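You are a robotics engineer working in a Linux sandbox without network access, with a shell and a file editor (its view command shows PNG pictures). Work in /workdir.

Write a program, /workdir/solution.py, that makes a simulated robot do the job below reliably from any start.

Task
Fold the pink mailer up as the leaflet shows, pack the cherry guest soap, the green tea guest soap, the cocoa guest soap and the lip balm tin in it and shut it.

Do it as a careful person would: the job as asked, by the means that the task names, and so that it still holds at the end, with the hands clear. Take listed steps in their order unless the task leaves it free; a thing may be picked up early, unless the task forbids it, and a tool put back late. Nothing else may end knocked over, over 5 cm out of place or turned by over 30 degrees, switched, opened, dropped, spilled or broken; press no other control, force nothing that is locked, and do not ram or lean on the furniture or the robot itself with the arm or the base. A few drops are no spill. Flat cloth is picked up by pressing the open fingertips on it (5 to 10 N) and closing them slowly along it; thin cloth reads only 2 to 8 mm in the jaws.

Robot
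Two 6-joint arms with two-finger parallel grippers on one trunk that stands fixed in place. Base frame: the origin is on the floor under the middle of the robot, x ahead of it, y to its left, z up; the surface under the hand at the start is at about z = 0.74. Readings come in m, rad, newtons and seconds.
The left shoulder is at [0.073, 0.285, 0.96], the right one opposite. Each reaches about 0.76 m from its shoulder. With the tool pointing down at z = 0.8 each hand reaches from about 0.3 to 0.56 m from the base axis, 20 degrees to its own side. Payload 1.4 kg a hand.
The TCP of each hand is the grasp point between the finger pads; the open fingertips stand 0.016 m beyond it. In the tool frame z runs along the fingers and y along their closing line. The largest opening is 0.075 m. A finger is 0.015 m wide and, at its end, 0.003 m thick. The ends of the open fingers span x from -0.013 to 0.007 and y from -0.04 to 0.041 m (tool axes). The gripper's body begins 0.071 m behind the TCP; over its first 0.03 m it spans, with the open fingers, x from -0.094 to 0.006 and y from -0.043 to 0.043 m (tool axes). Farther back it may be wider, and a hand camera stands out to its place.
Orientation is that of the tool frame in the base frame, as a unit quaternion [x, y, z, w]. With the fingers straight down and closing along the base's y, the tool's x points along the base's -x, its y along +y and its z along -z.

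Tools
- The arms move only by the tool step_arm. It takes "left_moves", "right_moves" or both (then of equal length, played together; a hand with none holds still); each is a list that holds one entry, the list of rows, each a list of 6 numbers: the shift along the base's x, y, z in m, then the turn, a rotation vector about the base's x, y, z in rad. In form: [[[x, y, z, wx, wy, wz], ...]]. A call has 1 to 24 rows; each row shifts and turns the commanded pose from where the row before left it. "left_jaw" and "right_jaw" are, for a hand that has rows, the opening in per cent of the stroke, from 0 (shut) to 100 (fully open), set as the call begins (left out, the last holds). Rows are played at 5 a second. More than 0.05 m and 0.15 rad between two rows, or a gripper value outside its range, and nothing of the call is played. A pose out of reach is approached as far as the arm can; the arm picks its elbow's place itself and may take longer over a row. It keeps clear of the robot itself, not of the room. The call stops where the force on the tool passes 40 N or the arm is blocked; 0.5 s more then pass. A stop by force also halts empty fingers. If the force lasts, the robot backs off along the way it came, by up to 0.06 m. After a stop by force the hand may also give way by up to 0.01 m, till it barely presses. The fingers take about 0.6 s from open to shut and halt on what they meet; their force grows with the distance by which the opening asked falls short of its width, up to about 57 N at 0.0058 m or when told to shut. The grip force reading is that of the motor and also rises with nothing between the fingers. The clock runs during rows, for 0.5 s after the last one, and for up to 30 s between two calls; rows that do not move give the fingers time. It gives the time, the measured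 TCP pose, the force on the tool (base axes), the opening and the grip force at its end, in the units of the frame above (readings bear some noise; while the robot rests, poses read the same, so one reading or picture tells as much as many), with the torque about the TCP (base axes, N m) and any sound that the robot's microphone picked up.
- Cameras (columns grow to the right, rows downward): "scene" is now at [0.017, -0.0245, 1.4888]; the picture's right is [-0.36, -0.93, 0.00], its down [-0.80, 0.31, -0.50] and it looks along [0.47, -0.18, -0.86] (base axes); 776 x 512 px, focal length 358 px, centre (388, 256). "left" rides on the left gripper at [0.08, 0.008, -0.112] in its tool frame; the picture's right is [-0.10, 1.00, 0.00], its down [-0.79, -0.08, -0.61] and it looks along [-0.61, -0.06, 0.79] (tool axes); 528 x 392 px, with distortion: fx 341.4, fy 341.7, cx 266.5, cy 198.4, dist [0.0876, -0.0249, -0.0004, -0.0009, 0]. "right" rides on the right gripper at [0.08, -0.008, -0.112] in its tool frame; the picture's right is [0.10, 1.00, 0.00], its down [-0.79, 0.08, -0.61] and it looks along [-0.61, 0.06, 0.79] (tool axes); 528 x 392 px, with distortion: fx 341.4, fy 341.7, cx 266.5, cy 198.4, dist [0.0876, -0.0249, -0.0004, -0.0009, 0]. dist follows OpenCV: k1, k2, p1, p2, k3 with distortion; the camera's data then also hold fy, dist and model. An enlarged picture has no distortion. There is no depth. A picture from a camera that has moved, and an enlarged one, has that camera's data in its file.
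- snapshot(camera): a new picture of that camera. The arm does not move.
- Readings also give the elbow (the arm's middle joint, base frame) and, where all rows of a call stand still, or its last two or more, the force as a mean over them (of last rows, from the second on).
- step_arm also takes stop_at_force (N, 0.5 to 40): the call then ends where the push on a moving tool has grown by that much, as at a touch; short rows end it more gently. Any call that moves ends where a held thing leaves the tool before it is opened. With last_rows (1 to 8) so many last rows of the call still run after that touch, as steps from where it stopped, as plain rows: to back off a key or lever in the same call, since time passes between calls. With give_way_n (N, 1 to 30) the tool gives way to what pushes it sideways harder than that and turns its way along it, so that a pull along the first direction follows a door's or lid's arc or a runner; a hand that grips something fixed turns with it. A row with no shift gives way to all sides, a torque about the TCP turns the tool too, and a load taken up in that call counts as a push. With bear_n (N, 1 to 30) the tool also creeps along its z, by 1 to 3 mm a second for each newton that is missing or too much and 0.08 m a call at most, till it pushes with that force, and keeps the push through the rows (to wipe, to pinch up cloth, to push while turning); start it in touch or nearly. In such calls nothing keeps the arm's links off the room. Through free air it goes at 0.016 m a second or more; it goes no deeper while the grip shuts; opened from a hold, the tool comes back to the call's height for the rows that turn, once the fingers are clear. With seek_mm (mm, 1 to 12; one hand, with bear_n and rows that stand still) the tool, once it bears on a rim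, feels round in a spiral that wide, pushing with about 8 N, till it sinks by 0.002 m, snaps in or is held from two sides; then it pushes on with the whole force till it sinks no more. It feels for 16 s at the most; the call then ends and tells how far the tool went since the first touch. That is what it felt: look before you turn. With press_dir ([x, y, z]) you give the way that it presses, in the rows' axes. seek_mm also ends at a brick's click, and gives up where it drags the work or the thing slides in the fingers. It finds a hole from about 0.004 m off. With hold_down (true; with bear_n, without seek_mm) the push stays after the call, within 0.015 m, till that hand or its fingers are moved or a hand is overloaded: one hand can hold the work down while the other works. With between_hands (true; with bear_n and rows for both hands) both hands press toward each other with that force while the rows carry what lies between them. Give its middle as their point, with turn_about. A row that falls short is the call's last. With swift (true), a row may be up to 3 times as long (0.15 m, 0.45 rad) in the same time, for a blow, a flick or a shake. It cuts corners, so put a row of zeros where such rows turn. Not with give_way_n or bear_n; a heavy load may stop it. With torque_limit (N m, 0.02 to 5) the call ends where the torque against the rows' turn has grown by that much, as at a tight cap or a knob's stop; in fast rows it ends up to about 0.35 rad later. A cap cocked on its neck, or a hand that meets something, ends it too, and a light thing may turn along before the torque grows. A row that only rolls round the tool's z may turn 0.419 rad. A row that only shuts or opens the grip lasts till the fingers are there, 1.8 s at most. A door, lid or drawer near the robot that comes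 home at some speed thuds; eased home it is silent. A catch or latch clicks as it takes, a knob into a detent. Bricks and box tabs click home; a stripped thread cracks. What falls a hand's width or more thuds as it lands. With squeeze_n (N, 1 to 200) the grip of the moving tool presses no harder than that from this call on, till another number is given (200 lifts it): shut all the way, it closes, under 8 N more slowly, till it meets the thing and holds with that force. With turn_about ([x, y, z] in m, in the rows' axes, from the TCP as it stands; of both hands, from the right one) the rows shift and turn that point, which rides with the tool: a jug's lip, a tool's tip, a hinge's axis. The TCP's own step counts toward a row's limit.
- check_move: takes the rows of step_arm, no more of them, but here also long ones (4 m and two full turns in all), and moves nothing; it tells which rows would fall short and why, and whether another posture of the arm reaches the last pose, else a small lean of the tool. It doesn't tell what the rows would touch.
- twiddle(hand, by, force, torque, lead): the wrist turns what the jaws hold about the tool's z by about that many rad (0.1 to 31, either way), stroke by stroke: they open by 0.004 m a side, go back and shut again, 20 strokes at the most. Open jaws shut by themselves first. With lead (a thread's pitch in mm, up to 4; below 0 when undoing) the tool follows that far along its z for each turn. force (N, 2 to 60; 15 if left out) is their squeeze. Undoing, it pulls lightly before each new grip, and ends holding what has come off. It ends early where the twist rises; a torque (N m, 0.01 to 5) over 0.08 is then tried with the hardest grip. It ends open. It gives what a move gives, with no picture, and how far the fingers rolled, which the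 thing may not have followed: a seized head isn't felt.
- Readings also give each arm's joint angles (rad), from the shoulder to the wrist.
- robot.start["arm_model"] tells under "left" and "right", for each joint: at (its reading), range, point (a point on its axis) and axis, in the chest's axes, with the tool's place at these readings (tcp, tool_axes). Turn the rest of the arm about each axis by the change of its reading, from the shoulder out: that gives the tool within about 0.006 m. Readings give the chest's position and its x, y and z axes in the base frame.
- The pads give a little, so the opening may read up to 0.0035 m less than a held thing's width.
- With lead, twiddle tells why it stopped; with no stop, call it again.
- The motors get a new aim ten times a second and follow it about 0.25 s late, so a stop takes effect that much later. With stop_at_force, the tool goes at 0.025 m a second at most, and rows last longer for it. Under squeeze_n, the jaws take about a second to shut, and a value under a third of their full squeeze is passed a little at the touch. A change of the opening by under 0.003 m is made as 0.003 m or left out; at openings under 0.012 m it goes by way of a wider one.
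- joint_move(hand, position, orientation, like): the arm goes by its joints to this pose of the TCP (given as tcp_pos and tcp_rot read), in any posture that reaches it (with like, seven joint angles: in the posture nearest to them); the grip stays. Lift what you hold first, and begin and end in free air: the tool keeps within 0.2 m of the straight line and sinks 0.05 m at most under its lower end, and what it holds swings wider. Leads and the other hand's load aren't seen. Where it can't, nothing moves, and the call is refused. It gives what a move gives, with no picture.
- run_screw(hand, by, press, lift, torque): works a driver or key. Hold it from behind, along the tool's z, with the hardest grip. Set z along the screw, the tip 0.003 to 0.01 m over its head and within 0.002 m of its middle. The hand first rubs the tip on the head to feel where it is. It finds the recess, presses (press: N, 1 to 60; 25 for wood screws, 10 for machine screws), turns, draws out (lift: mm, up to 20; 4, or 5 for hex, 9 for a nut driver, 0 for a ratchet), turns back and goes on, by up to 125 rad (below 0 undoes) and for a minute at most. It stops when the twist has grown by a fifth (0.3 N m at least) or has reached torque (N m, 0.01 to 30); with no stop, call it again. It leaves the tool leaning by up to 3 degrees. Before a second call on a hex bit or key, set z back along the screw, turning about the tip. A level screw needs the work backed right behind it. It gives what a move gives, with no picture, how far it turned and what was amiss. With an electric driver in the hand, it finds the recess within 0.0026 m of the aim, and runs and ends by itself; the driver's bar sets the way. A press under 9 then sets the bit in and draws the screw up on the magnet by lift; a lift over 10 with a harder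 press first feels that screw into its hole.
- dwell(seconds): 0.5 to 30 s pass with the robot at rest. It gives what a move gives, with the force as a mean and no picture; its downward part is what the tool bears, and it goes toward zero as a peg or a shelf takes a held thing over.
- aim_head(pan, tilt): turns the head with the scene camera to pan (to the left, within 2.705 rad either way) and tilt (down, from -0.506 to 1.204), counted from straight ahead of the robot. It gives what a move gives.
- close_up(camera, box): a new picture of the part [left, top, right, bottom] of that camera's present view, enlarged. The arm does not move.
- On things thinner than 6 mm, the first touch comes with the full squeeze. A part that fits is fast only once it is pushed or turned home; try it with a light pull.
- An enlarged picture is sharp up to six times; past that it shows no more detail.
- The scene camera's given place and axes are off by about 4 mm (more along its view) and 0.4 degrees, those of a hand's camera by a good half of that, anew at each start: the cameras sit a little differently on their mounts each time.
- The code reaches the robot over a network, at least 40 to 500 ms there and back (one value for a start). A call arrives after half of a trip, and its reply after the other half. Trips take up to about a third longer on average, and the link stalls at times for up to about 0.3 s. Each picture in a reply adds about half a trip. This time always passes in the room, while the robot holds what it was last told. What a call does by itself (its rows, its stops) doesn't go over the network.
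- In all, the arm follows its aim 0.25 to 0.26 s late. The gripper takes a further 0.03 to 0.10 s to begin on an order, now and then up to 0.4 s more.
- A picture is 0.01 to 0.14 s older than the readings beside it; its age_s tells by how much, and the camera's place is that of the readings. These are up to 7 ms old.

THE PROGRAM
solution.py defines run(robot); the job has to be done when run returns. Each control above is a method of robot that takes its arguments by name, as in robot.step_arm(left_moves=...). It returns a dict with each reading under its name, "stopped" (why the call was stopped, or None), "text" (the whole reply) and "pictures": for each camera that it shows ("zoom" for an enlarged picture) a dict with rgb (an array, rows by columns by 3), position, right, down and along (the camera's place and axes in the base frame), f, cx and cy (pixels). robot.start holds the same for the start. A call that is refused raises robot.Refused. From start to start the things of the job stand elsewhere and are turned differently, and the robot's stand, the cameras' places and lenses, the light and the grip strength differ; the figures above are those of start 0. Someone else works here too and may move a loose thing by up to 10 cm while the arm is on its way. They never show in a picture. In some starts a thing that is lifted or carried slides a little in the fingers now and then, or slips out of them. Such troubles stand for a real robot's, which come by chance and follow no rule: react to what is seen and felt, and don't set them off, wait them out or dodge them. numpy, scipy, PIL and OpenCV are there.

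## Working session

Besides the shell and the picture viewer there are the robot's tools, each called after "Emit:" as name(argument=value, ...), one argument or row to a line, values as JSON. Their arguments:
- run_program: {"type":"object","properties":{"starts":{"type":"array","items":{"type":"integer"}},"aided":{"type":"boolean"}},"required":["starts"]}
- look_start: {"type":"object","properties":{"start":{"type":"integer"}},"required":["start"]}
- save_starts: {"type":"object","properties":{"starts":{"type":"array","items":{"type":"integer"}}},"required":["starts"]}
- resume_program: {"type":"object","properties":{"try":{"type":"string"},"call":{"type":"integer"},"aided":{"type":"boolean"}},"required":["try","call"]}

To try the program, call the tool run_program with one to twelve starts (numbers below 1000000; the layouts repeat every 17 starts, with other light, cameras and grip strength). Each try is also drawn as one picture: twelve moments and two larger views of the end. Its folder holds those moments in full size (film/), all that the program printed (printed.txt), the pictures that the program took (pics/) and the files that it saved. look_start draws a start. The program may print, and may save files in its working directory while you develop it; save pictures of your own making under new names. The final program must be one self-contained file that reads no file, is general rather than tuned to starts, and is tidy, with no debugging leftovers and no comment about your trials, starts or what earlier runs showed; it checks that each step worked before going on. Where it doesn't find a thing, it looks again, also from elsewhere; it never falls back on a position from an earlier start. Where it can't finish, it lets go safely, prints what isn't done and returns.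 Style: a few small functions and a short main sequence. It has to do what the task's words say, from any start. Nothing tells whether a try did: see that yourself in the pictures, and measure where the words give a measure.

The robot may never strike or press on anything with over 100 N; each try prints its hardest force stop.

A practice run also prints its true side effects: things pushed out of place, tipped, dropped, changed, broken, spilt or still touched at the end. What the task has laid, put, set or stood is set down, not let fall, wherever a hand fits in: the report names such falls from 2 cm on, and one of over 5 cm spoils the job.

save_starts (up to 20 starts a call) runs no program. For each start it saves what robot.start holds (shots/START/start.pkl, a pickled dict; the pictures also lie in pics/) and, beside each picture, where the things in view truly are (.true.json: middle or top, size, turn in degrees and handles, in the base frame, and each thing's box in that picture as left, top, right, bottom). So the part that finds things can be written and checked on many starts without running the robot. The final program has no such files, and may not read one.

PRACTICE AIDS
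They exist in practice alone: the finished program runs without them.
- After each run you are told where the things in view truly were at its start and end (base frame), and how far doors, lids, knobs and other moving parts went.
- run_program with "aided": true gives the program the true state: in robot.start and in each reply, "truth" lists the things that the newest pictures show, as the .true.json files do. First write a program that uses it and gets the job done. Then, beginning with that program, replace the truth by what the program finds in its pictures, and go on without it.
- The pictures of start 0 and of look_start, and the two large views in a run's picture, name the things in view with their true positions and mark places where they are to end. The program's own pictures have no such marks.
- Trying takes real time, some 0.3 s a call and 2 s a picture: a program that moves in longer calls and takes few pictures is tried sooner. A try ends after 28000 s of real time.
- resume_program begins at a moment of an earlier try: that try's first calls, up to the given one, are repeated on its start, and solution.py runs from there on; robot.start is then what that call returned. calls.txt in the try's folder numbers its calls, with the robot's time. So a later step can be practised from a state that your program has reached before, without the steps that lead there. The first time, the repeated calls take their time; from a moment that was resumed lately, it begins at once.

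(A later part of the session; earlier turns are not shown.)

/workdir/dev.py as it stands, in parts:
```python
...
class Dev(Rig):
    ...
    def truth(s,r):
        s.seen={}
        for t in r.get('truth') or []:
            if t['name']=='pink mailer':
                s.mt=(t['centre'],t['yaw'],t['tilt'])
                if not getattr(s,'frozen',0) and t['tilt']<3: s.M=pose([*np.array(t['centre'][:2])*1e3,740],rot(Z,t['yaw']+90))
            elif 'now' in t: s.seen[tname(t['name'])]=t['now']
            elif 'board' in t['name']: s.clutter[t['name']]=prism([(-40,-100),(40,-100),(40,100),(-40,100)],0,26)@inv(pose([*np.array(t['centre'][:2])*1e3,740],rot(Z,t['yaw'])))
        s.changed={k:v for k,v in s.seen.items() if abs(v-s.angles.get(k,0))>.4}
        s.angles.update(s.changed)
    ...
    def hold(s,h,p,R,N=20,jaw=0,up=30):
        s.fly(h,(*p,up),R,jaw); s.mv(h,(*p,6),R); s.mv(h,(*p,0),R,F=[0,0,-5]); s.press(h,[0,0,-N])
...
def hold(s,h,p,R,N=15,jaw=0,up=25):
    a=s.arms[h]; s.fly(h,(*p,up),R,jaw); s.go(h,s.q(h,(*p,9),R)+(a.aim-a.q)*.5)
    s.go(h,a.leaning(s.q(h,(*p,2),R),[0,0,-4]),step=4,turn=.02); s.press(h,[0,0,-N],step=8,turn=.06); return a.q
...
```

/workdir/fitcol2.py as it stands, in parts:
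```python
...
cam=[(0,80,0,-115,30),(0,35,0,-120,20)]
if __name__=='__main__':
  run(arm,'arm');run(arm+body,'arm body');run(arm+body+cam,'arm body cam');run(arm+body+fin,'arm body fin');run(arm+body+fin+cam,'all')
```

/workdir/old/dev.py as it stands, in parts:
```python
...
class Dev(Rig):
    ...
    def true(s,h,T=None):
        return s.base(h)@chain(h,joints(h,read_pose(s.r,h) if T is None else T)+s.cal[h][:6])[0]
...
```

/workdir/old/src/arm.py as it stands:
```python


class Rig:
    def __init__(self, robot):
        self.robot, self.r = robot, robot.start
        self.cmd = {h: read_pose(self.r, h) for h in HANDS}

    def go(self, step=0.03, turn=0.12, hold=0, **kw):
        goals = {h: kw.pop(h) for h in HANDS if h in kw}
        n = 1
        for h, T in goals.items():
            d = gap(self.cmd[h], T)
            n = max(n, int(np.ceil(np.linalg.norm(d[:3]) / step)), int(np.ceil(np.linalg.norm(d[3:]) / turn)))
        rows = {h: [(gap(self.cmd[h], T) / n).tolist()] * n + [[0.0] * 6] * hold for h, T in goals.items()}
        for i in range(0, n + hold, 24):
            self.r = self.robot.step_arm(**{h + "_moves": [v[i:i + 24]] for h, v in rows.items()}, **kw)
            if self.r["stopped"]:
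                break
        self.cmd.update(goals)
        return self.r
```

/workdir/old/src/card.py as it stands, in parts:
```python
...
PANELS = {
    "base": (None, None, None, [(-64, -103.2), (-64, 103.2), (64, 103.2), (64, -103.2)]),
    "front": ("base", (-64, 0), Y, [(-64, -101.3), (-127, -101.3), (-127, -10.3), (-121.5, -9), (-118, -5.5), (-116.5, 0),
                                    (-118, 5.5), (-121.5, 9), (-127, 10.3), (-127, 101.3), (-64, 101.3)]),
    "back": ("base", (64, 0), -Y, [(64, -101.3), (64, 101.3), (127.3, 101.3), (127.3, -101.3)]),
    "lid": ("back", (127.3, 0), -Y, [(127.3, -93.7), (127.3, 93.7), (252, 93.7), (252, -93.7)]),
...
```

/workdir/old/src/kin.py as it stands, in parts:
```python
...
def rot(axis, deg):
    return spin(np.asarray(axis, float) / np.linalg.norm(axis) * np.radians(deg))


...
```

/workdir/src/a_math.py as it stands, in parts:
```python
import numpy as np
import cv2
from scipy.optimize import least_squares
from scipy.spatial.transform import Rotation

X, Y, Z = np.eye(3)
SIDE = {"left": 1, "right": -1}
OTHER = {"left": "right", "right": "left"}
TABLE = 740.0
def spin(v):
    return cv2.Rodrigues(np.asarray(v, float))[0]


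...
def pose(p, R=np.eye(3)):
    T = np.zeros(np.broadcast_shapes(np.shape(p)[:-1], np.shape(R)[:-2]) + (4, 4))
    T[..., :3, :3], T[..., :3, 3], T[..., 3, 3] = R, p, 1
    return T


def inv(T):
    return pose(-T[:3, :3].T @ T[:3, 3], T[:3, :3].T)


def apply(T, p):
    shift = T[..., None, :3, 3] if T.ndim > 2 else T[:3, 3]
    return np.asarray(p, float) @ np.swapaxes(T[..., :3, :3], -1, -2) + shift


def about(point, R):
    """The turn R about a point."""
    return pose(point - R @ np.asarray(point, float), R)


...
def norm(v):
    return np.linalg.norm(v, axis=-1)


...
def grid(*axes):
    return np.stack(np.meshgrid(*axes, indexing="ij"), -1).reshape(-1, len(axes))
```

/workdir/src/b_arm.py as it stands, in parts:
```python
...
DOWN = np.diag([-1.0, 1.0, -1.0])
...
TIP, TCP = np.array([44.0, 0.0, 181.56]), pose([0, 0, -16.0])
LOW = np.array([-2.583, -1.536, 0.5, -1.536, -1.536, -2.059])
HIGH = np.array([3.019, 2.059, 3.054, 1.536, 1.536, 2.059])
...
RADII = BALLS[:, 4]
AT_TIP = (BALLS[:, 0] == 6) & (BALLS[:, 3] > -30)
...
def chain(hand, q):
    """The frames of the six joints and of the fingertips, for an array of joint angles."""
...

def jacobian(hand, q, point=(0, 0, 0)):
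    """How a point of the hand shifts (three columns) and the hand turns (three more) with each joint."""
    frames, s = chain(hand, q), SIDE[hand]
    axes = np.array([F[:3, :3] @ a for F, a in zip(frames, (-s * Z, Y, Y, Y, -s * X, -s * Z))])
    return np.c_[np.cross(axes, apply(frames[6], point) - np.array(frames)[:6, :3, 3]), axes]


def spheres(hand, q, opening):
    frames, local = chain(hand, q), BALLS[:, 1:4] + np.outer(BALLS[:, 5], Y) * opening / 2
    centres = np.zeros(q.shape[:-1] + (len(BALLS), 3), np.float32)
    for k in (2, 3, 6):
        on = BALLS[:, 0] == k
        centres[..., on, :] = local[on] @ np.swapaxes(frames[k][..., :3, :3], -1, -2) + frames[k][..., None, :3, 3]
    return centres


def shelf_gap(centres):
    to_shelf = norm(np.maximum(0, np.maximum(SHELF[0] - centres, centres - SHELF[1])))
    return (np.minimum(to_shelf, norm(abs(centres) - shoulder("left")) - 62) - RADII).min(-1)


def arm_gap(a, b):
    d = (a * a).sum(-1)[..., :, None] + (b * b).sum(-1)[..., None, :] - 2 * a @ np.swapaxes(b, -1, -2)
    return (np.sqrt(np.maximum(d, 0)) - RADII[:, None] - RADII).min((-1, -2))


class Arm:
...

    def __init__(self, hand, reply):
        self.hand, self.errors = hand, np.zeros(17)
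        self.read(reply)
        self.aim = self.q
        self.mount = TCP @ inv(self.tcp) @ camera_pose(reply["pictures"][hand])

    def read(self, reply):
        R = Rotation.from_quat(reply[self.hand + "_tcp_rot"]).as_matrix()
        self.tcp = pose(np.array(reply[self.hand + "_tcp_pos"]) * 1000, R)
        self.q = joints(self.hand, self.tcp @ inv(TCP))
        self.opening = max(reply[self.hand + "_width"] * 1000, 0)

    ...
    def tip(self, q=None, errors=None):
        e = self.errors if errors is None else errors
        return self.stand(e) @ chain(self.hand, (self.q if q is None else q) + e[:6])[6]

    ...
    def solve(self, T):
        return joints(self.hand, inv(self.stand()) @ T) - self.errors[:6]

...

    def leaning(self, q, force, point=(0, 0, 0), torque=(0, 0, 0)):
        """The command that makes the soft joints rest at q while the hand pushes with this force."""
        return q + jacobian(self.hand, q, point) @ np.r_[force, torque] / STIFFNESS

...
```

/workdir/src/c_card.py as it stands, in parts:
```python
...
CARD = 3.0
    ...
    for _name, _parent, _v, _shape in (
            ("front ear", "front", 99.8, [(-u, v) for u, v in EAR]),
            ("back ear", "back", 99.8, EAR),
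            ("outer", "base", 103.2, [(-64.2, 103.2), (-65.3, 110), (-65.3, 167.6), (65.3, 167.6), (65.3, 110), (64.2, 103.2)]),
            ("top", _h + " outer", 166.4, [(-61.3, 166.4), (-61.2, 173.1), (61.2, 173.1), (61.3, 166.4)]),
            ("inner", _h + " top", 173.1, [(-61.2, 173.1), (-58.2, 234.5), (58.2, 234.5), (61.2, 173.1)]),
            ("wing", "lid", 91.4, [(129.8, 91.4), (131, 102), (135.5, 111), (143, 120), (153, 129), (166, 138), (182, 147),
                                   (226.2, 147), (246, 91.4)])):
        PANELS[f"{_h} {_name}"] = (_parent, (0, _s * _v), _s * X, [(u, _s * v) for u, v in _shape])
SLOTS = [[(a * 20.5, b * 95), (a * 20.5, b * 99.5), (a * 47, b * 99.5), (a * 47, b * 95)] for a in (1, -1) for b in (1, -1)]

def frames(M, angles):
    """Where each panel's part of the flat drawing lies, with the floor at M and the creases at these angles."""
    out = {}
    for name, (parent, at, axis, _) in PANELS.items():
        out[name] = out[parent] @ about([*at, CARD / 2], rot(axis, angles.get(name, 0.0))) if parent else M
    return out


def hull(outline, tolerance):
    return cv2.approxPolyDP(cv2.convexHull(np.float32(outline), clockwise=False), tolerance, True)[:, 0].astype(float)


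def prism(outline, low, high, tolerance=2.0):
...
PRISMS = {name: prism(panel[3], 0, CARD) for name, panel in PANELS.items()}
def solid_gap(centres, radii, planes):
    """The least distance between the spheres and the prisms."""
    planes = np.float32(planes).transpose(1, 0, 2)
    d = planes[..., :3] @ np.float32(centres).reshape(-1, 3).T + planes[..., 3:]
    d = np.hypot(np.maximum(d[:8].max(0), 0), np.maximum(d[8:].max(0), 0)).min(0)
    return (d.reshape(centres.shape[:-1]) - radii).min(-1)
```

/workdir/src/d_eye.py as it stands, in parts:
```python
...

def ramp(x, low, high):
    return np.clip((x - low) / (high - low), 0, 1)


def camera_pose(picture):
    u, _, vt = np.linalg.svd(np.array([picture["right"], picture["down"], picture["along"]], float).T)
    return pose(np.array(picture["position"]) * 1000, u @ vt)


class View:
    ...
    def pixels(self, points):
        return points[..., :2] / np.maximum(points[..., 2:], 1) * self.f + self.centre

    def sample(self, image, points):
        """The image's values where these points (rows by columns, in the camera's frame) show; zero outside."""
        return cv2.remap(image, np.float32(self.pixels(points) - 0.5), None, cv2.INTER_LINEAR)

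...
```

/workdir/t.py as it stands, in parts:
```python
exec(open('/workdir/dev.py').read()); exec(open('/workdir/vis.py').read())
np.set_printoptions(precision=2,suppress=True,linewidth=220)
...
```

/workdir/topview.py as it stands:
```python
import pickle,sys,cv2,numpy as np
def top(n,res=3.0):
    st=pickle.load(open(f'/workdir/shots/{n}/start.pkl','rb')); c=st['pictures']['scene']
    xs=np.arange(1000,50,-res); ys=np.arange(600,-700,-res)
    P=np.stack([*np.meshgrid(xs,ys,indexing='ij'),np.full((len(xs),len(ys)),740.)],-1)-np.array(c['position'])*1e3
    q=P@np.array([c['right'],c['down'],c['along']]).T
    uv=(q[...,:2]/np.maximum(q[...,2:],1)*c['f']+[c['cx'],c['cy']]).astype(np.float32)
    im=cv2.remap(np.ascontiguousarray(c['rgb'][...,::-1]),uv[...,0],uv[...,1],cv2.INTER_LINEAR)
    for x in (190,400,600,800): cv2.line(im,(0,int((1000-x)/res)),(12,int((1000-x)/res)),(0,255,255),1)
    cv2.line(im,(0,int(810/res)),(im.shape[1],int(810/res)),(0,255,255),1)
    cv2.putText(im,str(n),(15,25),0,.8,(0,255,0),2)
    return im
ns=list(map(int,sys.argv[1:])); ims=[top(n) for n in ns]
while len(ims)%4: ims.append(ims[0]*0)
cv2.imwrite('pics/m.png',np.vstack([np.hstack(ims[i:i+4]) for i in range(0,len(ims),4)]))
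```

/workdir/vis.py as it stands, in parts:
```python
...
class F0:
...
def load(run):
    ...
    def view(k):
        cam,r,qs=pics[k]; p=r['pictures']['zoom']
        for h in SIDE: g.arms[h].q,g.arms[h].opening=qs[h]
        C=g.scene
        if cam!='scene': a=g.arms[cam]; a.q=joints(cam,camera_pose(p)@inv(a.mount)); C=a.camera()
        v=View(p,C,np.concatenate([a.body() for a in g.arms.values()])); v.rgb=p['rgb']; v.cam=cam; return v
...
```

```bash
cd /workdir && cat > lay.py <<'E'
import json,glob,pickle,numpy as np
L={}
for n in range(17):
    T={}
    for f in sorted(glob.glob(f'/workdir/shots/{n}/pics/*.true.json')):
        j=json.load(open(f)); j=j if isinstance(j,list) else j.get('things',j)
        for t in j: T[t['name']]=t
    L[n]=T
if __name__=='__main__':
    exec(open('/workdir/dev.py').read())
    ims=[]
    for n,T in L.items():
        k=.3; im=np.full((300,390,3),255,'u1'); px=lambda p:np.int32(np.c_[(600-p[:,1])*k,(1050-p[:,0])*k])
        cv2.rectangle(im,*map(tuple,px(np.array([[162,440],[50,-440]]))),(0,0,0),1)
        for s in (1,-1): cv2.circle(im,tuple(px(np.array([[60,300*s]]))[0]),int(520*k),(200,200,200),1)
        for name,t in T.items():
            if 'size' not in t or 'centre' not in t: continue
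            M=pose([*np.array(t['centre'][:2])*1e3,740],rot(Z,t['yaw']+90))
            if name=='pink mailer':
                for p in PANELS.values(): cv2.polylines(im,[px(apply(M,np.c_[p[3],np.zeros(len(p[3]))]))],True,(200,100,255),1)
            else:
                a,b=np.array(t['size'][:2])*500
                cv2.polylines(im,[px(apply(M,[(b,a,0),(b,-a,0),(-b,-a,0),(-b,a,0)]))],True,(0,0,0) if 'board' in name else (0,150,0),1)
        cv2.putText(im,str(n),(5,20),0,.7,(0,0,255),2); ims.append(im)
    ims+=[ims[0]*0]*3
    cv2.imwrite('pics/m.png',np.vstack([np.hstack(ims[i:i+5]) for i in range(0,20,5)]))
    print(set(k for T in L.values() for k in T if 'pink' not in k))
E
python3 lay.py; python3 topview.py 0 1 2 3 4 5 6 7 8 9 10 11 12 13 15 16; cp pics/m.png pics/m2.png; python3 lay.py
```

```text
{'lip balm tin', 'sample board', 'green tea guest soap', 'order board', 'cherry guest soap', 'cocoa guest soap'}
{'order board', 'cocoa guest soap', 'lip balm tin', 'green tea guest soap', 'sample board', 'cherry guest soap'}
```

View /workdir/pics/m.png

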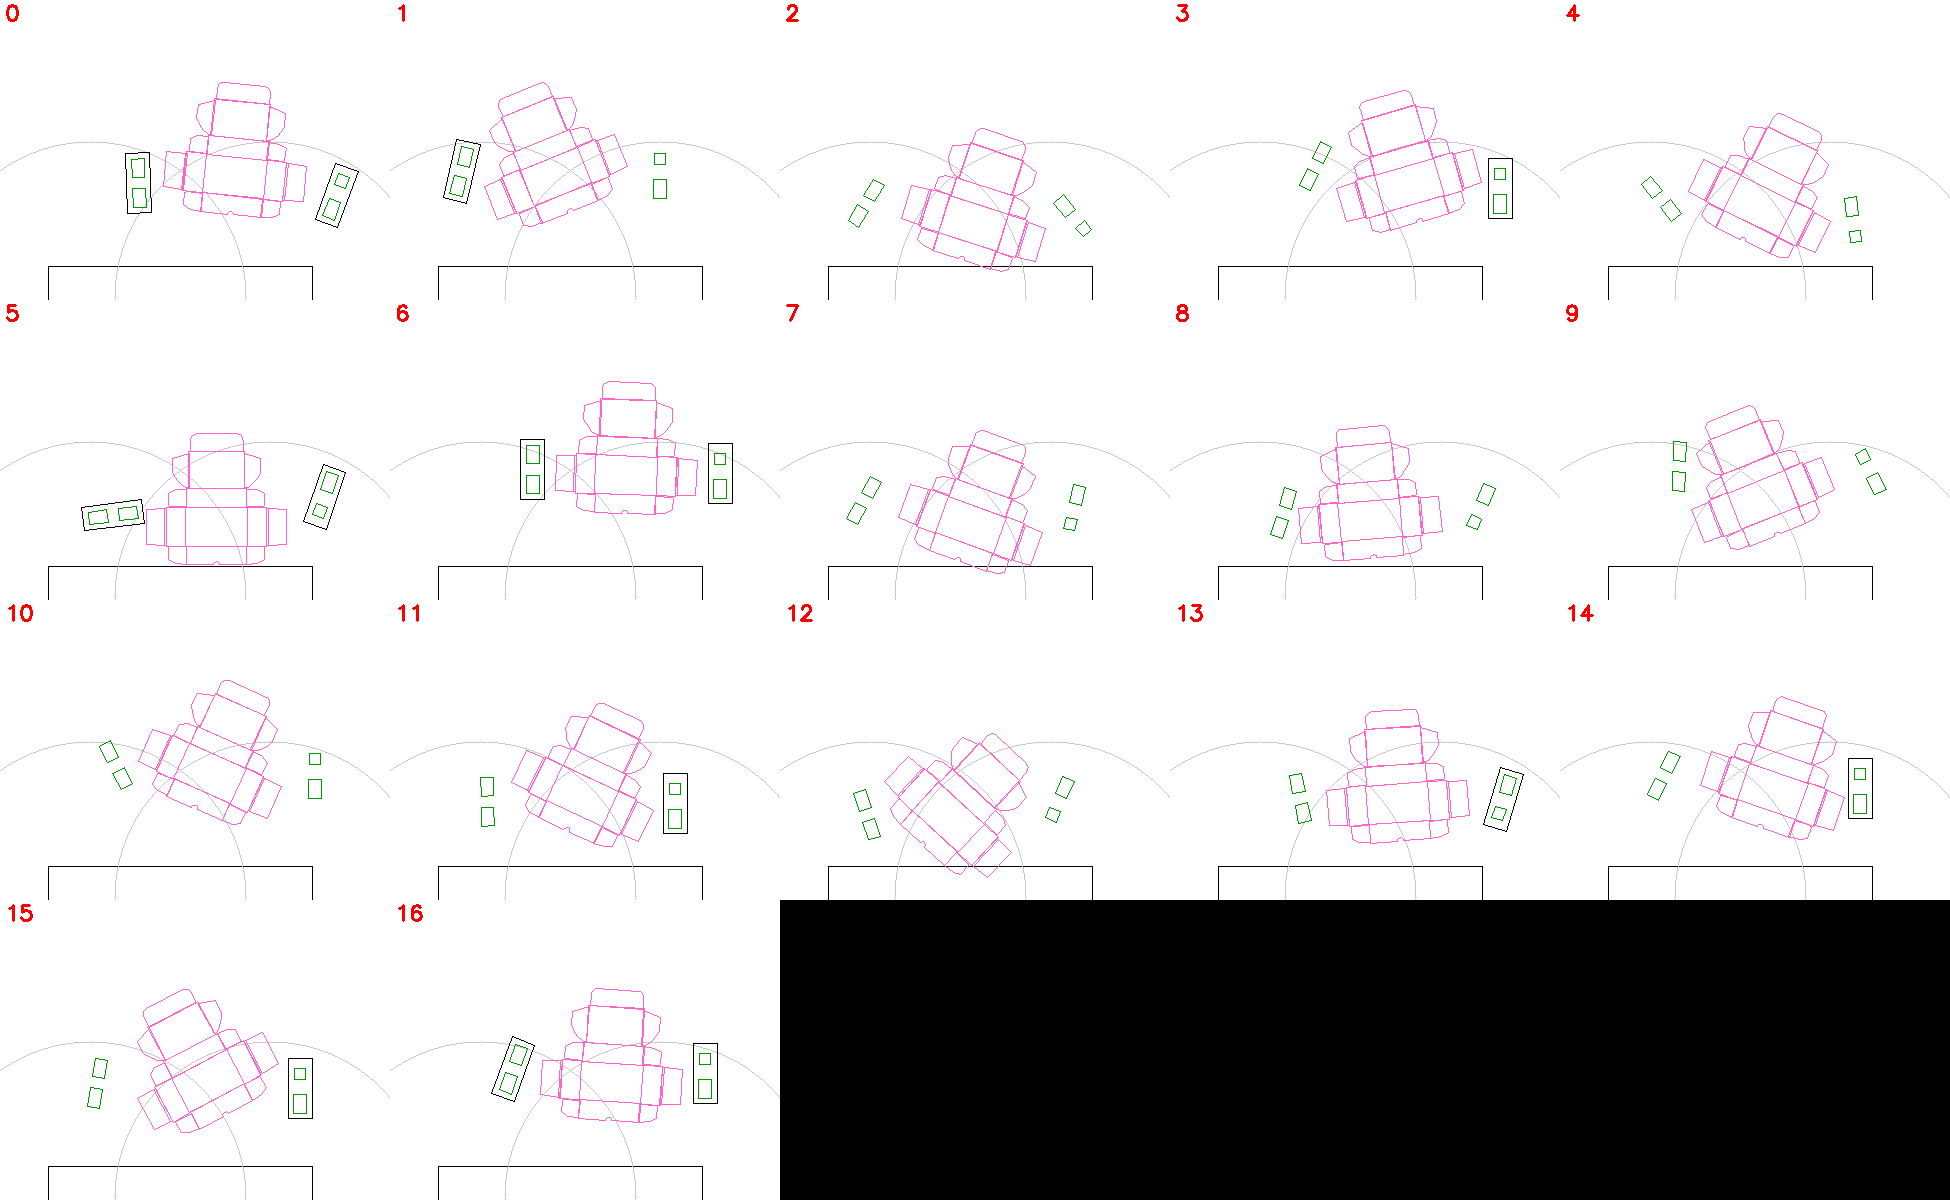

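View /workdir/pics/m2.png

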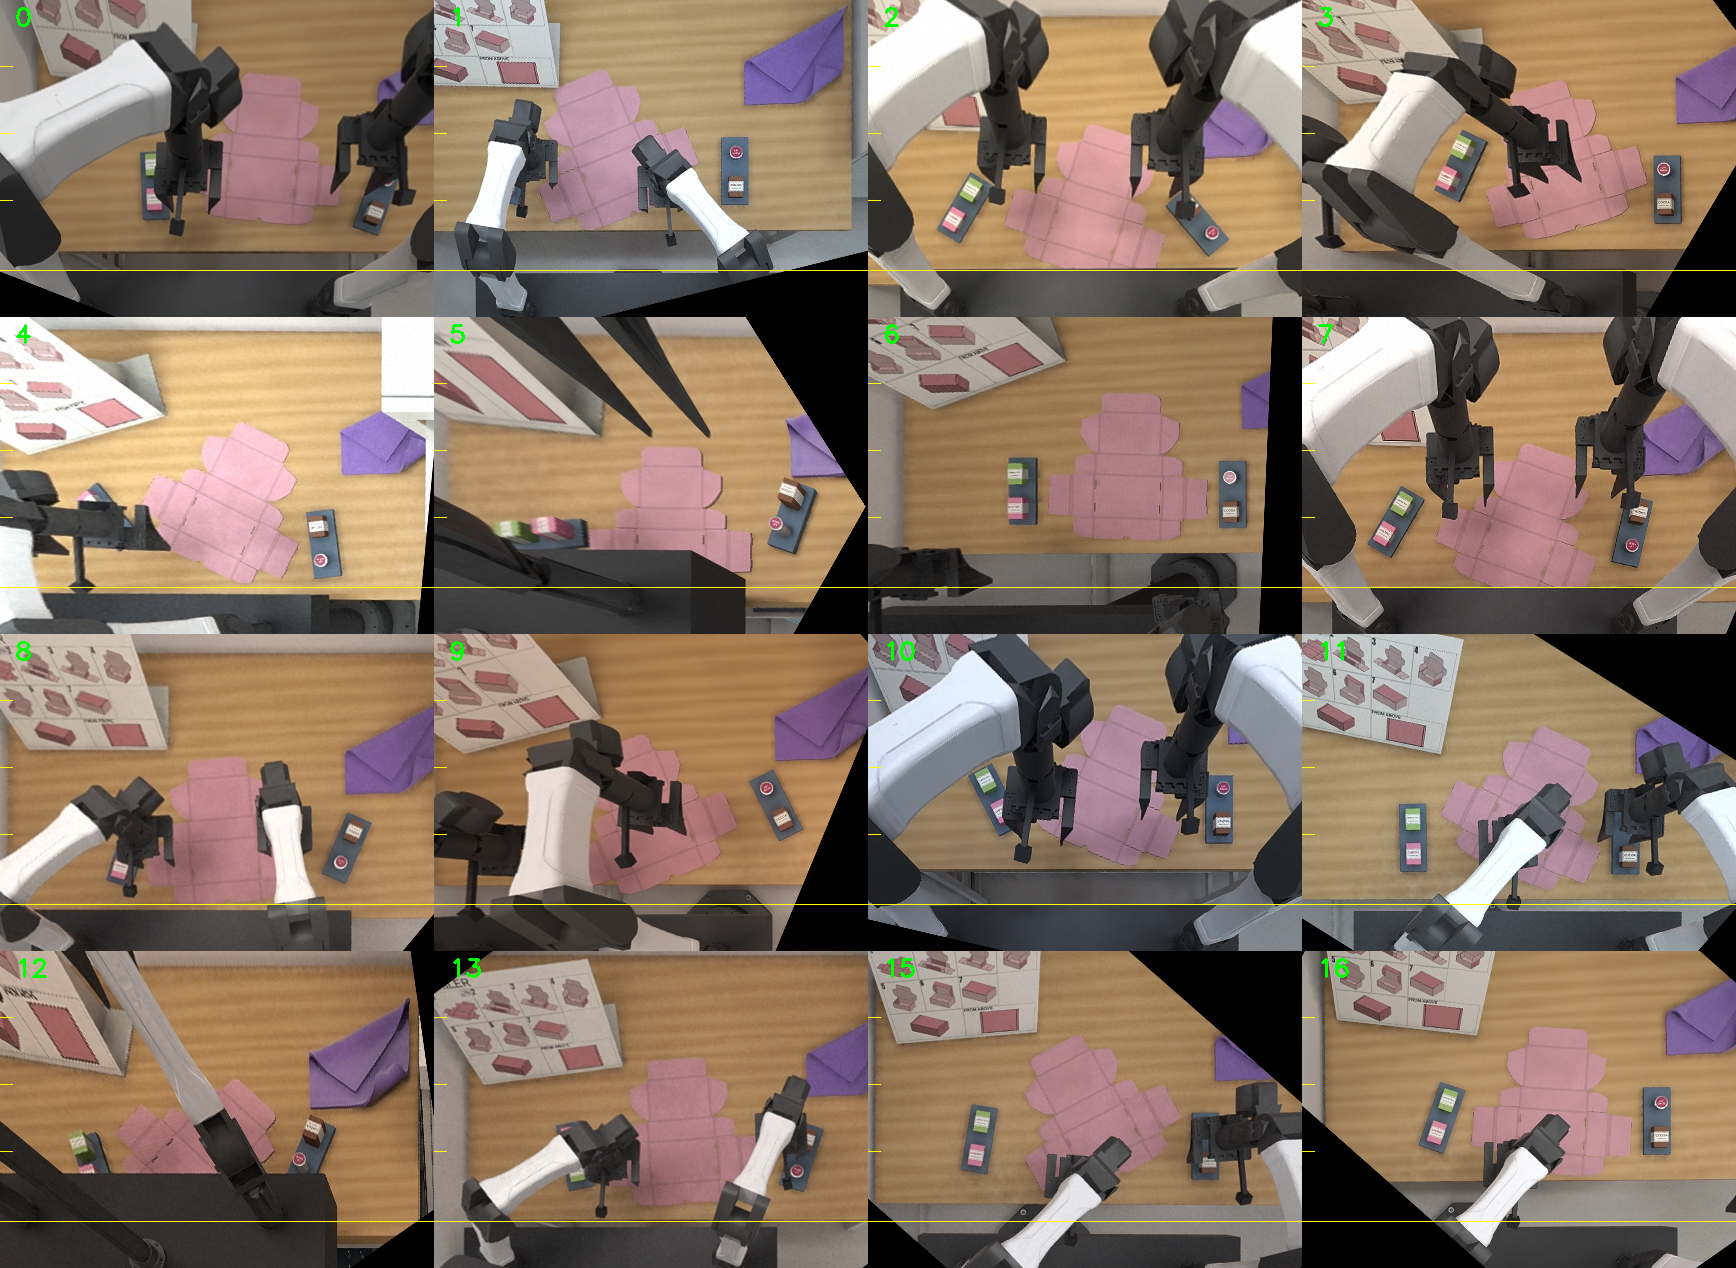

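```bash
cd /workdir && mkdir -p old/v2 && cp -r src dev.py vis.py old/v2/ && cat runs/103_start14/solution.py | head -20; python3 - <<'E'
import re
p='/workdir/src/a_math.py'; s=open(p).read()
s=s.replace("import numpy as np\nimport cv2\n","from collections import namedtuple\n\nimport cv2\nimport numpy as np\n")
s=s.replace("X, Y, Z = np.eye(3)\n","X, Y, Z = np.eye(3)\nZERO = np.zeros(3)\n")
s+='''

def between(A, B, count):
    """So many poses on the straight way from A, the last of them B."""
    d = gap(A, B)
    return np.array([pose(A[:3, 3] + f * d[:3], spin(f * d[3:]) @ A[:3, :3]) for f in np.linspace(0, 1, count + 1)[1:]])


def azimuth(v):
    return np.degrees(np.arctan2(v[..., 1], v[..., 0]))


def ramp(x, low, high):
    return np.clip((x - low) / (high - low), 0, 1)


class Trouble(Exception):
    pass


def require(condition, complaint):
    if not condition:
        raise Trouble(complaint)
'''
open(p,'w').write(s)

p='/workdir/src/b_arm.py'; s=open(p).read()
a=s.index("def jacobian"); b=s.index("def spheres")
s=s[:a]+'''def jacobian(hand, q, point=ZERO):
    """How a point of the hand shifts (three columns) and the hand turns (three more) with each joint."""
    frames, s = np.stack(chain(hand, q), -3), SIDE[hand]
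    axes = (frames[..., :6, :3, :3] @ np.array([-s * Z, Y, Y, Y, -s * X, -s * Z])[..., None])[..., 0]
    levers = frames[..., 6:, :3, :] @ [*point, 1] - frames[..., :6, :3, 3]
    return np.concatenate([np.cross(axes, levers), axes], -1)


'''+s[b:]
s=s.replace("self.hand, self.errors = hand,","self.name, self.errors = name,").replace("def __init__(self, hand, reply)","def __init__(self, name, reply)").replace('reply["pictures"][hand]','reply["pictures"][name]').replace("self.hand","self.name")
s=s.replace("point=(0, 0, 0), torque=(0, 0, 0)","point=ZERO, torque=ZERO")
s=s.replace('''        self.opening = max(reply[self.name + "_width"] * 1000, 0)
''','''        self.opening, self.squeeze = max(reply[self.name + "_width"] * 1000, 0), reply[self.name + "_finger_force"]
''')
open(p,'w').write(s)

p='/workdir/src/c_card.py'; s=open(p).read()
s=s.replace('"front ear"','"front_ear"').replace('"back ear"','"back_ear"').replace('_h + " outer"','_h + "_outer"').replace('_h + " top"','_h + "_top"').replace('f"{_h} {_name}"','f"{_h}_{_name}"')
s=re.sub(r'SLOTS = .*\n','',s)
a=s.index("def frames"); b=s.index("def hull")
s=s[:a]+'''def frames(M, angles):
    """Where each panel's part of the flat drawing lies, with the creases at these angles and the floor at M;
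    but for a lift of the floor, a swing about its back crease and a roll about a side crease."""
    lift, swing, roll = (angles.get(name, 0.0) for name in ("lift", "swing", "roll"))
    M = M @ pose(lift * Z) @ about([64, 0, CARD / 2], rot(Y, swing)) @ about([0, -103 * np.sign(roll), 0], rot(X, roll))
    out = {}
    for name, (parent, at, axis, _) in PANELS.items():
        out[name] = out[parent] @ about([*at, CARD / 2], rot(axis, angles.get(name, 0.0))) if parent else M
    return out


'''+s[b:]
open(p,'w').write(s)

p='/workdir/src/d_eye.py'; s=open(p).read()
s=s.replace('''def ramp(x, low, high):
    return np.clip((x - low) / (high - low), 0, 1)


''','')
open(p,'w').write(s)
E
cat > src/e_rig.py <<'E'


class Ground:
    """What is known of the table: its front edge, and how far each cell is from anything on it and from anything tall."""
    CELLS = grid(np.arange(0, 1100, 10), np.arange(-900, 800, 10), [TABLE]).reshape(110, 170, 3)

    def __init__(self):
        self.seen, self.bare = np.zeros((2, 2, 110, 170))
        self.edge, self.distances = 0.0, np.full((2, 110, 170), 200.0)

    def add(self, view, M):
        """Takes in a view with the flat mailer at M: a place is empty if bare table shows behind it."""
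        table = view.wood.copy()
        for *_, outline in PANELS.values():
            corners = np.int32(view.pixels(apply(inv(view.C) @ M, np.c_[outline, np.zeros(len(outline))])))
            cv2.polylines(cv2.fillPoly(table, [corners], 1), [corners], True, 1, 11)
        for k, height in enumerate((0, 100)):
            points = apply(inv(view.C), self.CELLS + height * Z)
            clear = (view.sample(view.clear, points) > 0.99) & (points[..., 2] > 100)
            self.seen[k] += clear
            self.bare[k] += clear & (view.sample(table, points) > 0.7)

    def settle(self):
        empty = self.bare > 0.15 * self.seen
        row = np.argmax(empty[0, :, 50:120].mean(1) > 0.5)
        taken = np.uint8([~empty[0], ~empty[0] & ~empty[1] & (self.seen[1] > 0)])
        taken[0, :row + 2] = taken[1, :row + 20] = 0
        taken = [cv2.morphologyEx(layer, cv2.MORPH_OPEN, np.ones((size, size))) for layer, size in zip(taken, (3, 5))]
        self.edge, self.distances = 10.0 * row, 10 * np.array([cv2.distanceTransform(1 - t, cv2.DIST_L2, 5) for t in taken]) - 5

    def gap(self, points):
        """How far these points are from the things that stand about."""
        cells = np.clip(np.int32((points[..., :2] - self.CELLS[0, 0, :2]) / 10 + 0.5), 0, [109, 169])
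        low, tall = np.maximum(self.distances[:, cells[..., 0], cells[..., 1]], 0)
        return np.minimum(np.hypot(low, np.maximum(points[..., 2] - TABLE - 26, 0)),
                          np.hypot(tall, np.maximum(points[..., 2] - TABLE - 330, 0)))


class Rig:
    """The robot with what it knows: the mailer's place M, its creases' angles, the table and the scene camera's place."""

    def __init__(self, robot):
        self.robot, self.reply = robot, robot.start
        self.hands = {name: Hand(self, name) for name in SIDE}
        self.M, self.angles, self.ground, self.goods = pose([400, 0, TABLE]), {}, Ground(), {}
        self.scene = camera_pose(robot.start["pictures"]["scene"])
        self.random = np.random.default_rng(0)

    def send(self, aims, **options):
        """One call that leads each given hand through its list of joint angles, a row for each."""
        for hand, path in aims.items():
            poses = chain(hand.name, np.array([hand.aim, *path]))[6] @ TCP
            options[hand.name + "_moves"] = [[(gap(A, B) / [1000, 1000, 1000, 1, 1, 1]).tolist() for A, B in zip(poses, poses[1:])]]
        try:
            self.reply = self.robot.step_arm(**options)
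        except self.robot.Refused as refusal:
            raise Trouble(f"a move was refused: {refusal}")
        stopped = self.reply["stopped"] or next((name for name in self.reply if "out of reach" in name), None)
        for hand in self.hands.values():
            hand.read(self.reply)
            hand.aim = hand.q if stopped else aims.get(hand, [hand.aim])[-1]
        return stopped

    def play(self, paths, step=30.0, turn=0.12, rest=0, **options):
        """Leads each given hand through its joint angles in rows of at most step and turn. A stop that only tells of
        something leaving the fingers is passed over: the steps check for themselves what the fingers hold."""
        rows = {hand: hand.rows(path, step, turn) for hand, path in paths.items()}
        count = max(map(len, rows.values())) + rest
        rows = {hand: (r + r[-1:] * count)[:count] for hand, r in rows.items()}
        for i in range(0, count, 24):
            before = {hand: [hand.aim] for hand in self.hands.values()}
            stopped = self.send({hand: r[i:i + 24] for hand, r in rows.items()}, **options)
            if stopped:
                require("left the tool" in stopped, stopped)
                done = {hand: i + norm(np.array(r[i:i + 24]) - hand.q).argmin() for hand, r in rows.items()}
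                return self.play({**before, **{hand: r[done[hand]:] for hand, r in rows.items()}}, step, turn, **options)


# A key is a pose of a hand in the mailer's frame, with how it pushes there, its opening, and the creases' angles then.
Key = namedtuple("Key", "T force point torque jaw state")


def key(p, R, force=ZERO, point=ZERO, torque=ZERO, jaw=0, **state):
    """The key that puts a point of the hand at p."""
    return Key(pose(p - R @ np.asarray(point, float), R), np.asarray(force, float), point, torque, jaw, state)


def backed(k, back=0, up=0):
    return k._replace(T=pose(up * Z) @ k.T @ pose(-back * Z), force=ZERO, torque=ZERO)


def tool(yaw, lean=0, toward=0):
    """Fingers down, turned by yaw, then leaned to point toward that azimuth."""
    return rot(rot(Z, toward) @ -Y, lean) @ rot(Z, yaw) @ DOWN


def tilt(yaw, pitch, lean=0):
    """Fingers down, turned by yaw, pitched to point toward the lid, then leaned to point away from the hand's own side."""
    return rot(X, -lean) @ rot(Y, -pitch) @ tool(yaw)


ANY_WAY = np.array([tool(yaw, lean, toward) for lean in range(0, 91, 10) for toward in range(0, 360 if lean else 1, 20)
                    for yaw in range(0, 360, 15)])
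AMPLE, LEAST = np.array([14, 25, 12, 10, 30.0]), np.array([6, 15, 24, 18, 24.0])
WEIGHTS = np.array([4, 4, 3, 2, 2, 1])


def worry(room):
    """A cost for rows of the slack to the joints' ends and the gaps to shelf, table, things and other arm."""
    short = np.maximum(1 - room / AMPLE, 0)
    return (8 * short ** 2 + 2 * short + 0.3 * np.maximum(1 - room / (2.5 * AMPLE), 0)).sum(-1)


class Hand(Arm):
    """An arm at work. Its keys and the names of side panels are told as for the left hand, and mirrored for the right."""

    def __init__(self, rig, name):
        super().__init__(name, rig.reply)
        self.rig, self.mirror = rig, np.diag([1.0, SIDE[name], 1, 1])
        self.held = self.grip = self.bearing = None
        self.radii = RADII

    @property
    def mate(self):
        return self.rig.hands[OTHER[self.name]]

    def own(self, name):
        return f"{self.name}_{name}" if "left_" + name in PANELS else name

    def angles(self, state):
        own = {self.own(name): angle * (SIDE[self.name] if name == "roll" else 1) for name, angle in state.items()}
        return {**self.rig.angles, **own}

    def expect(self, **state):
        self.rig.angles = self.angles(state)

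    def angle(self, name):
        return self.rig.angles.get(self.own(name), 0.0)

    def panel(self, name, **state):
        return self.mirror @ frames(np.eye(4), self.angles(state))[self.own(name)] @ self.mirror

    def local(self, T):
        return self.mirror @ inv(self.rig.M) @ T @ self.mirror

    def place(self):
        return self.local(self.tip())

    def posture(self, T, M=None):
        return self.solve((self.rig.M if M is None else M) @ self.mirror @ T @ self.mirror)

    def command(self, k, M=None):
        S = self.mirror[:3, :3]
        W = (self.rig.M if M is None else M)[:3, :3] @ S
        return self.leaning(self.posture(k.T, M), W @ k.force, S @ k.point, W @ k.torque * SIDE[self.name])

    def room(self, q, opening, state=None, skip=(), mates=None, touching=True):
        """For joint angles: the slack to the joints' ends (degrees) and the gaps to shelf, table, things and other arm.
        The mailer counts if a state is given; the other arm as it stands, unless its postures and openings are given."""
        read, true = spheres(self.name, q, opening), self.balls(q, opening)
        use = ~AT_TIP if touching else RADII > 0
        balls, radii, mate = true[..., use, :], self.radii[use], self.mate
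        gaps = [np.degrees(np.minimum(q - LOW, HIGH - q).min(-1)), np.minimum(shelf_gap(read), shelf_gap(true) + 5),
                (balls[..., 2] - radii).min(-1) - TABLE, *np.full((2, *q.shape[:-1]), 99.0)]
        if "ground" not in skip:
            gaps[3] = (self.rig.ground.gap(balls) - radii).min(-1)
        if state is not None:
            parts, skip = frames(self.rig.M, self.angles(state)), [self.own(name) for name in skip]
            gaps[3] = np.minimum(gaps[3], solid_gap(balls, radii, [PRISMS[n] @ inv(T) for n, T in parts.items() if n not in skip]))
        for other, width in [(mate.q, mate.opening)] if mates is None else mates:
            gaps[4] = np.minimum(gaps[4], arm_gap(true, mate.balls(other, width)) + 5)
            gaps[4] = np.minimum(gaps[4], arm_gap(read, spheres(mate.name, mate.aim if mates is None else other, width)))
        return np.stack(gaps, -1)

    def choose(self, keys, cost=0, **options):
        """Of keys that each hold the same number of poses, those poses that leave most room; with their number and cost."""
        postures, commands = np.array([self.posture(k.T) for k in keys]), np.array([self.command(k) for k in keys])
        slack = np.minimum(np.minimum(postures, commands) - LOW, HIGH - np.maximum(postures, commands)).min((0, 2))
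        cost = cost + 200 * np.maximum(abs(commands - postures).max((0, 2)) - 0.125, 0) + 100 * np.maximum(0.1 - slack, 0)
        some = np.flatnonzero(slack >= min(slack.max(), 0.05))
        cost = cost[some] + worry(np.min([self.room(q[some], k.jaw, k.state, **options) for q, k in zip(postures, keys)], 0))
        best = some[cost.argmin()]
        return [k._replace(T=k.T[best]) for k in keys], best, cost.min()

    def rows(self, path, step, turn):
        rows = []
        for a, b in zip([self.aim, *path], path):
            require(((b > LOW - 0.03) & (b < HIGH + 0.03)).all(), f"the {self.name} hand does not reach there")
            fine = chain(self.name, np.linspace(a, b, 7))[6] @ TCP
            d = np.array([gap(A, B) for A, B in zip(fine, fine[1:])])
            rows += list(np.linspace(a, b, int(6 * max(norm(d[:, :3]).max() / step, norm(d[:, 3:]).max() / turn)) + 2)[1:])
        return rows

    def go(self, *path, jaw=None, along={}, **options):
        if jaw is not None:
            options[self.name + "_jaw"] = float(np.clip(jaw / 0.75, 0, 100))
        self.rig.play({self: path or [self.aim], **along}, **options)

    def do(self, *keys, keep=0, **options):
        """Goes through the keys, keeping so much of how far it now trails; the other hand, if it bears down, leans against it."""
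        mate, along = self.mate, {}
        if mate.bearing:
            along[mate] = [mate.command(mate.bearing._replace(force=mate.bearing.force + keys[-1].force * [-0.5, 0.5, 0]))]
        self.go(*[self.command(k) + keep * (self.aim - self.q) for k in keys], along=along, **options)

    def bear(self, k, **options):
        """Holds the mailer down with this key from now on."""
        self.go(self.command(k), **options)
        self.bearing = k

    def route(self, goal, opening):
        """A clear way through joint space, by growing a tree from either end and then cutting corners."""
        start, random = self.aim, self.rig.random
        ends = self.room(np.array([start, goal]), opening, {}, touching=False)

        def clear(a, b):
            q, need = np.linspace(a, b, int(norm((b - a) * WEIGHTS) / 0.1) + 2), LEAST
            for end, at in zip(ends, (start, goal)):
                need = np.minimum(need, end - 2 + 12 * norm((q - at) * WEIGHTS)[:, None])
            return (self.room(q, opening, {}, touching=False) >= need).all()

        trees, way = [[[start]], [[goal]]], [start, goal] if clear(start, goal) else None
        for k in range(800):
            if way:
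                break
            mine, theirs = trees[k % 2], trees[1 - k % 2]
            to = np.clip(start + random.random() * (goal - start) + random.normal(0, 0.2 + k / 800, 6), LOW, HIGH)
            branch = min(mine, key=lambda b: norm((b[-1] - to) * WEIGHTS))
            to = branch[-1] + (to - branch[-1]) * min(1, random.uniform(0.3, 1.5) / norm((to - branch[-1]) * WEIGHTS))
            if clear(branch[-1], to):
                mine.append(branch + [to])
                near = min(theirs, key=lambda b: norm((b[-1] - to) * WEIGHTS))
                if clear(to, near[-1]):
                    way = (mine[-1] + near[::-1])[::1 - 2 * (k % 2)]
        require(way, f"the {self.name} hand finds no clear way")
        short = [0]
        while short[-1] < len(way) - 1:
            i = short[-1]
            short.append(next(j for j in range(len(way) - 1, i, -1) if j == i + 1 or clear(way[i], way[j])))
        return [way[i] for i in short[1:]]

    def travel(self, goal, jaw=None):
        """Goes through free air; briskly, unless it carries something."""
        pace = dict(step=75, turn=0.27, swift=True, rest=1) if self.radii is RADII else {}
        for q in self.route(goal, max(jaw or 0, self.opening)):
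            self.go(q, jaw=jaw, **pace)

    def park(self):
        poses = pose(grid([240, 300], [350, 410], [930, 990]) * [1, SIDE[self.name], 1], tool(20 * SIDE[self.name]))
        q = self.solve(poses)
        self.travel(q[(worry(self.room(q, 75, {}, touching=False)) + 0.1 * norm(q - self.q)).argmin()])

    def withdraw(self, back=0, up=0, jaw=None):
        """Stops pushing, opens the fingers if told to, and draws back along them and upward."""
        self.held = self.bearing = None
        if jaw is not None:
            self.go(self.q)
            self.go(jaw=jaw, rest=1, squeeze_n=200)
        self.go(self.q, self.solve(pose(up * Z) @ self.tip() @ pose(-back * Z)))
E
```

```text
exec(open('/workdir/dev.py').read())
def run(robot):
    g=Dev(robot,14,('102_start14',206)); h='left'; o='right'; arm=g.arms[o]; s=SIDE[o]; sync(g); G=held(g,h); F=g.angles['front']
    P=lambda *k,**kw:rollq(g,o,*k,**kw)
    def S(): T=inv(g.M)@arm.tip(); print('        ',[g.seen.get(o+' '+k) for k in ('outer','top','inner')],'palm',apply(T,[6,0,-87]),'pitch',np.degrees(np.arccos(-T[2,2])).round(1),g.reply[o+'_force'],file=g.log)
    g.go(o,P(40,54,52,0,50,0,75,(0,-2)),step=10); S()
    for v,z,w in ((60,38,66),(64,31,56),(70,26,44),(77,23,33)):
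        g.go(o,P(42,v,z,0,50,0,w,chk=False)+(arm.aim-arm.q),jaw=w,step=8); S()
    sync(g)
    g.go(o,P(42,95,21,0,50,0,10)+(arm.aim-arm.q)*.5,jaw=0,step=6,rest=4,tag='shut'); S()
    T0=arm.tip()
    for Fp,Ft in ((20,5),(35,10),(48,17),(58,24),(66,31)):
        q=arm.solve(about(T0[:3,3],rot(g.M[:3,1],-2))@T0)
        g.go(o,arm.leaning(q,[0,0,-Fp],[6,0,-87])+arm.leaning(q,[0,0,Ft])-q,step=4,turn=.03,rest=1,tag=f'N{Fp}'); S()
        if g.angles[o+' top']>87: break
    g.go(o,arm.q); g.go(o,jaw=30,rest=3,tag='open')
    g.go(o,arm.solve(pose([0,0,70])@arm.tip()),tag='up'); g.snap(); sync(g)
    seat(g,o)
    drop(g,h); park(g,o); park(g,h); g.look((0,0,90),200)
```

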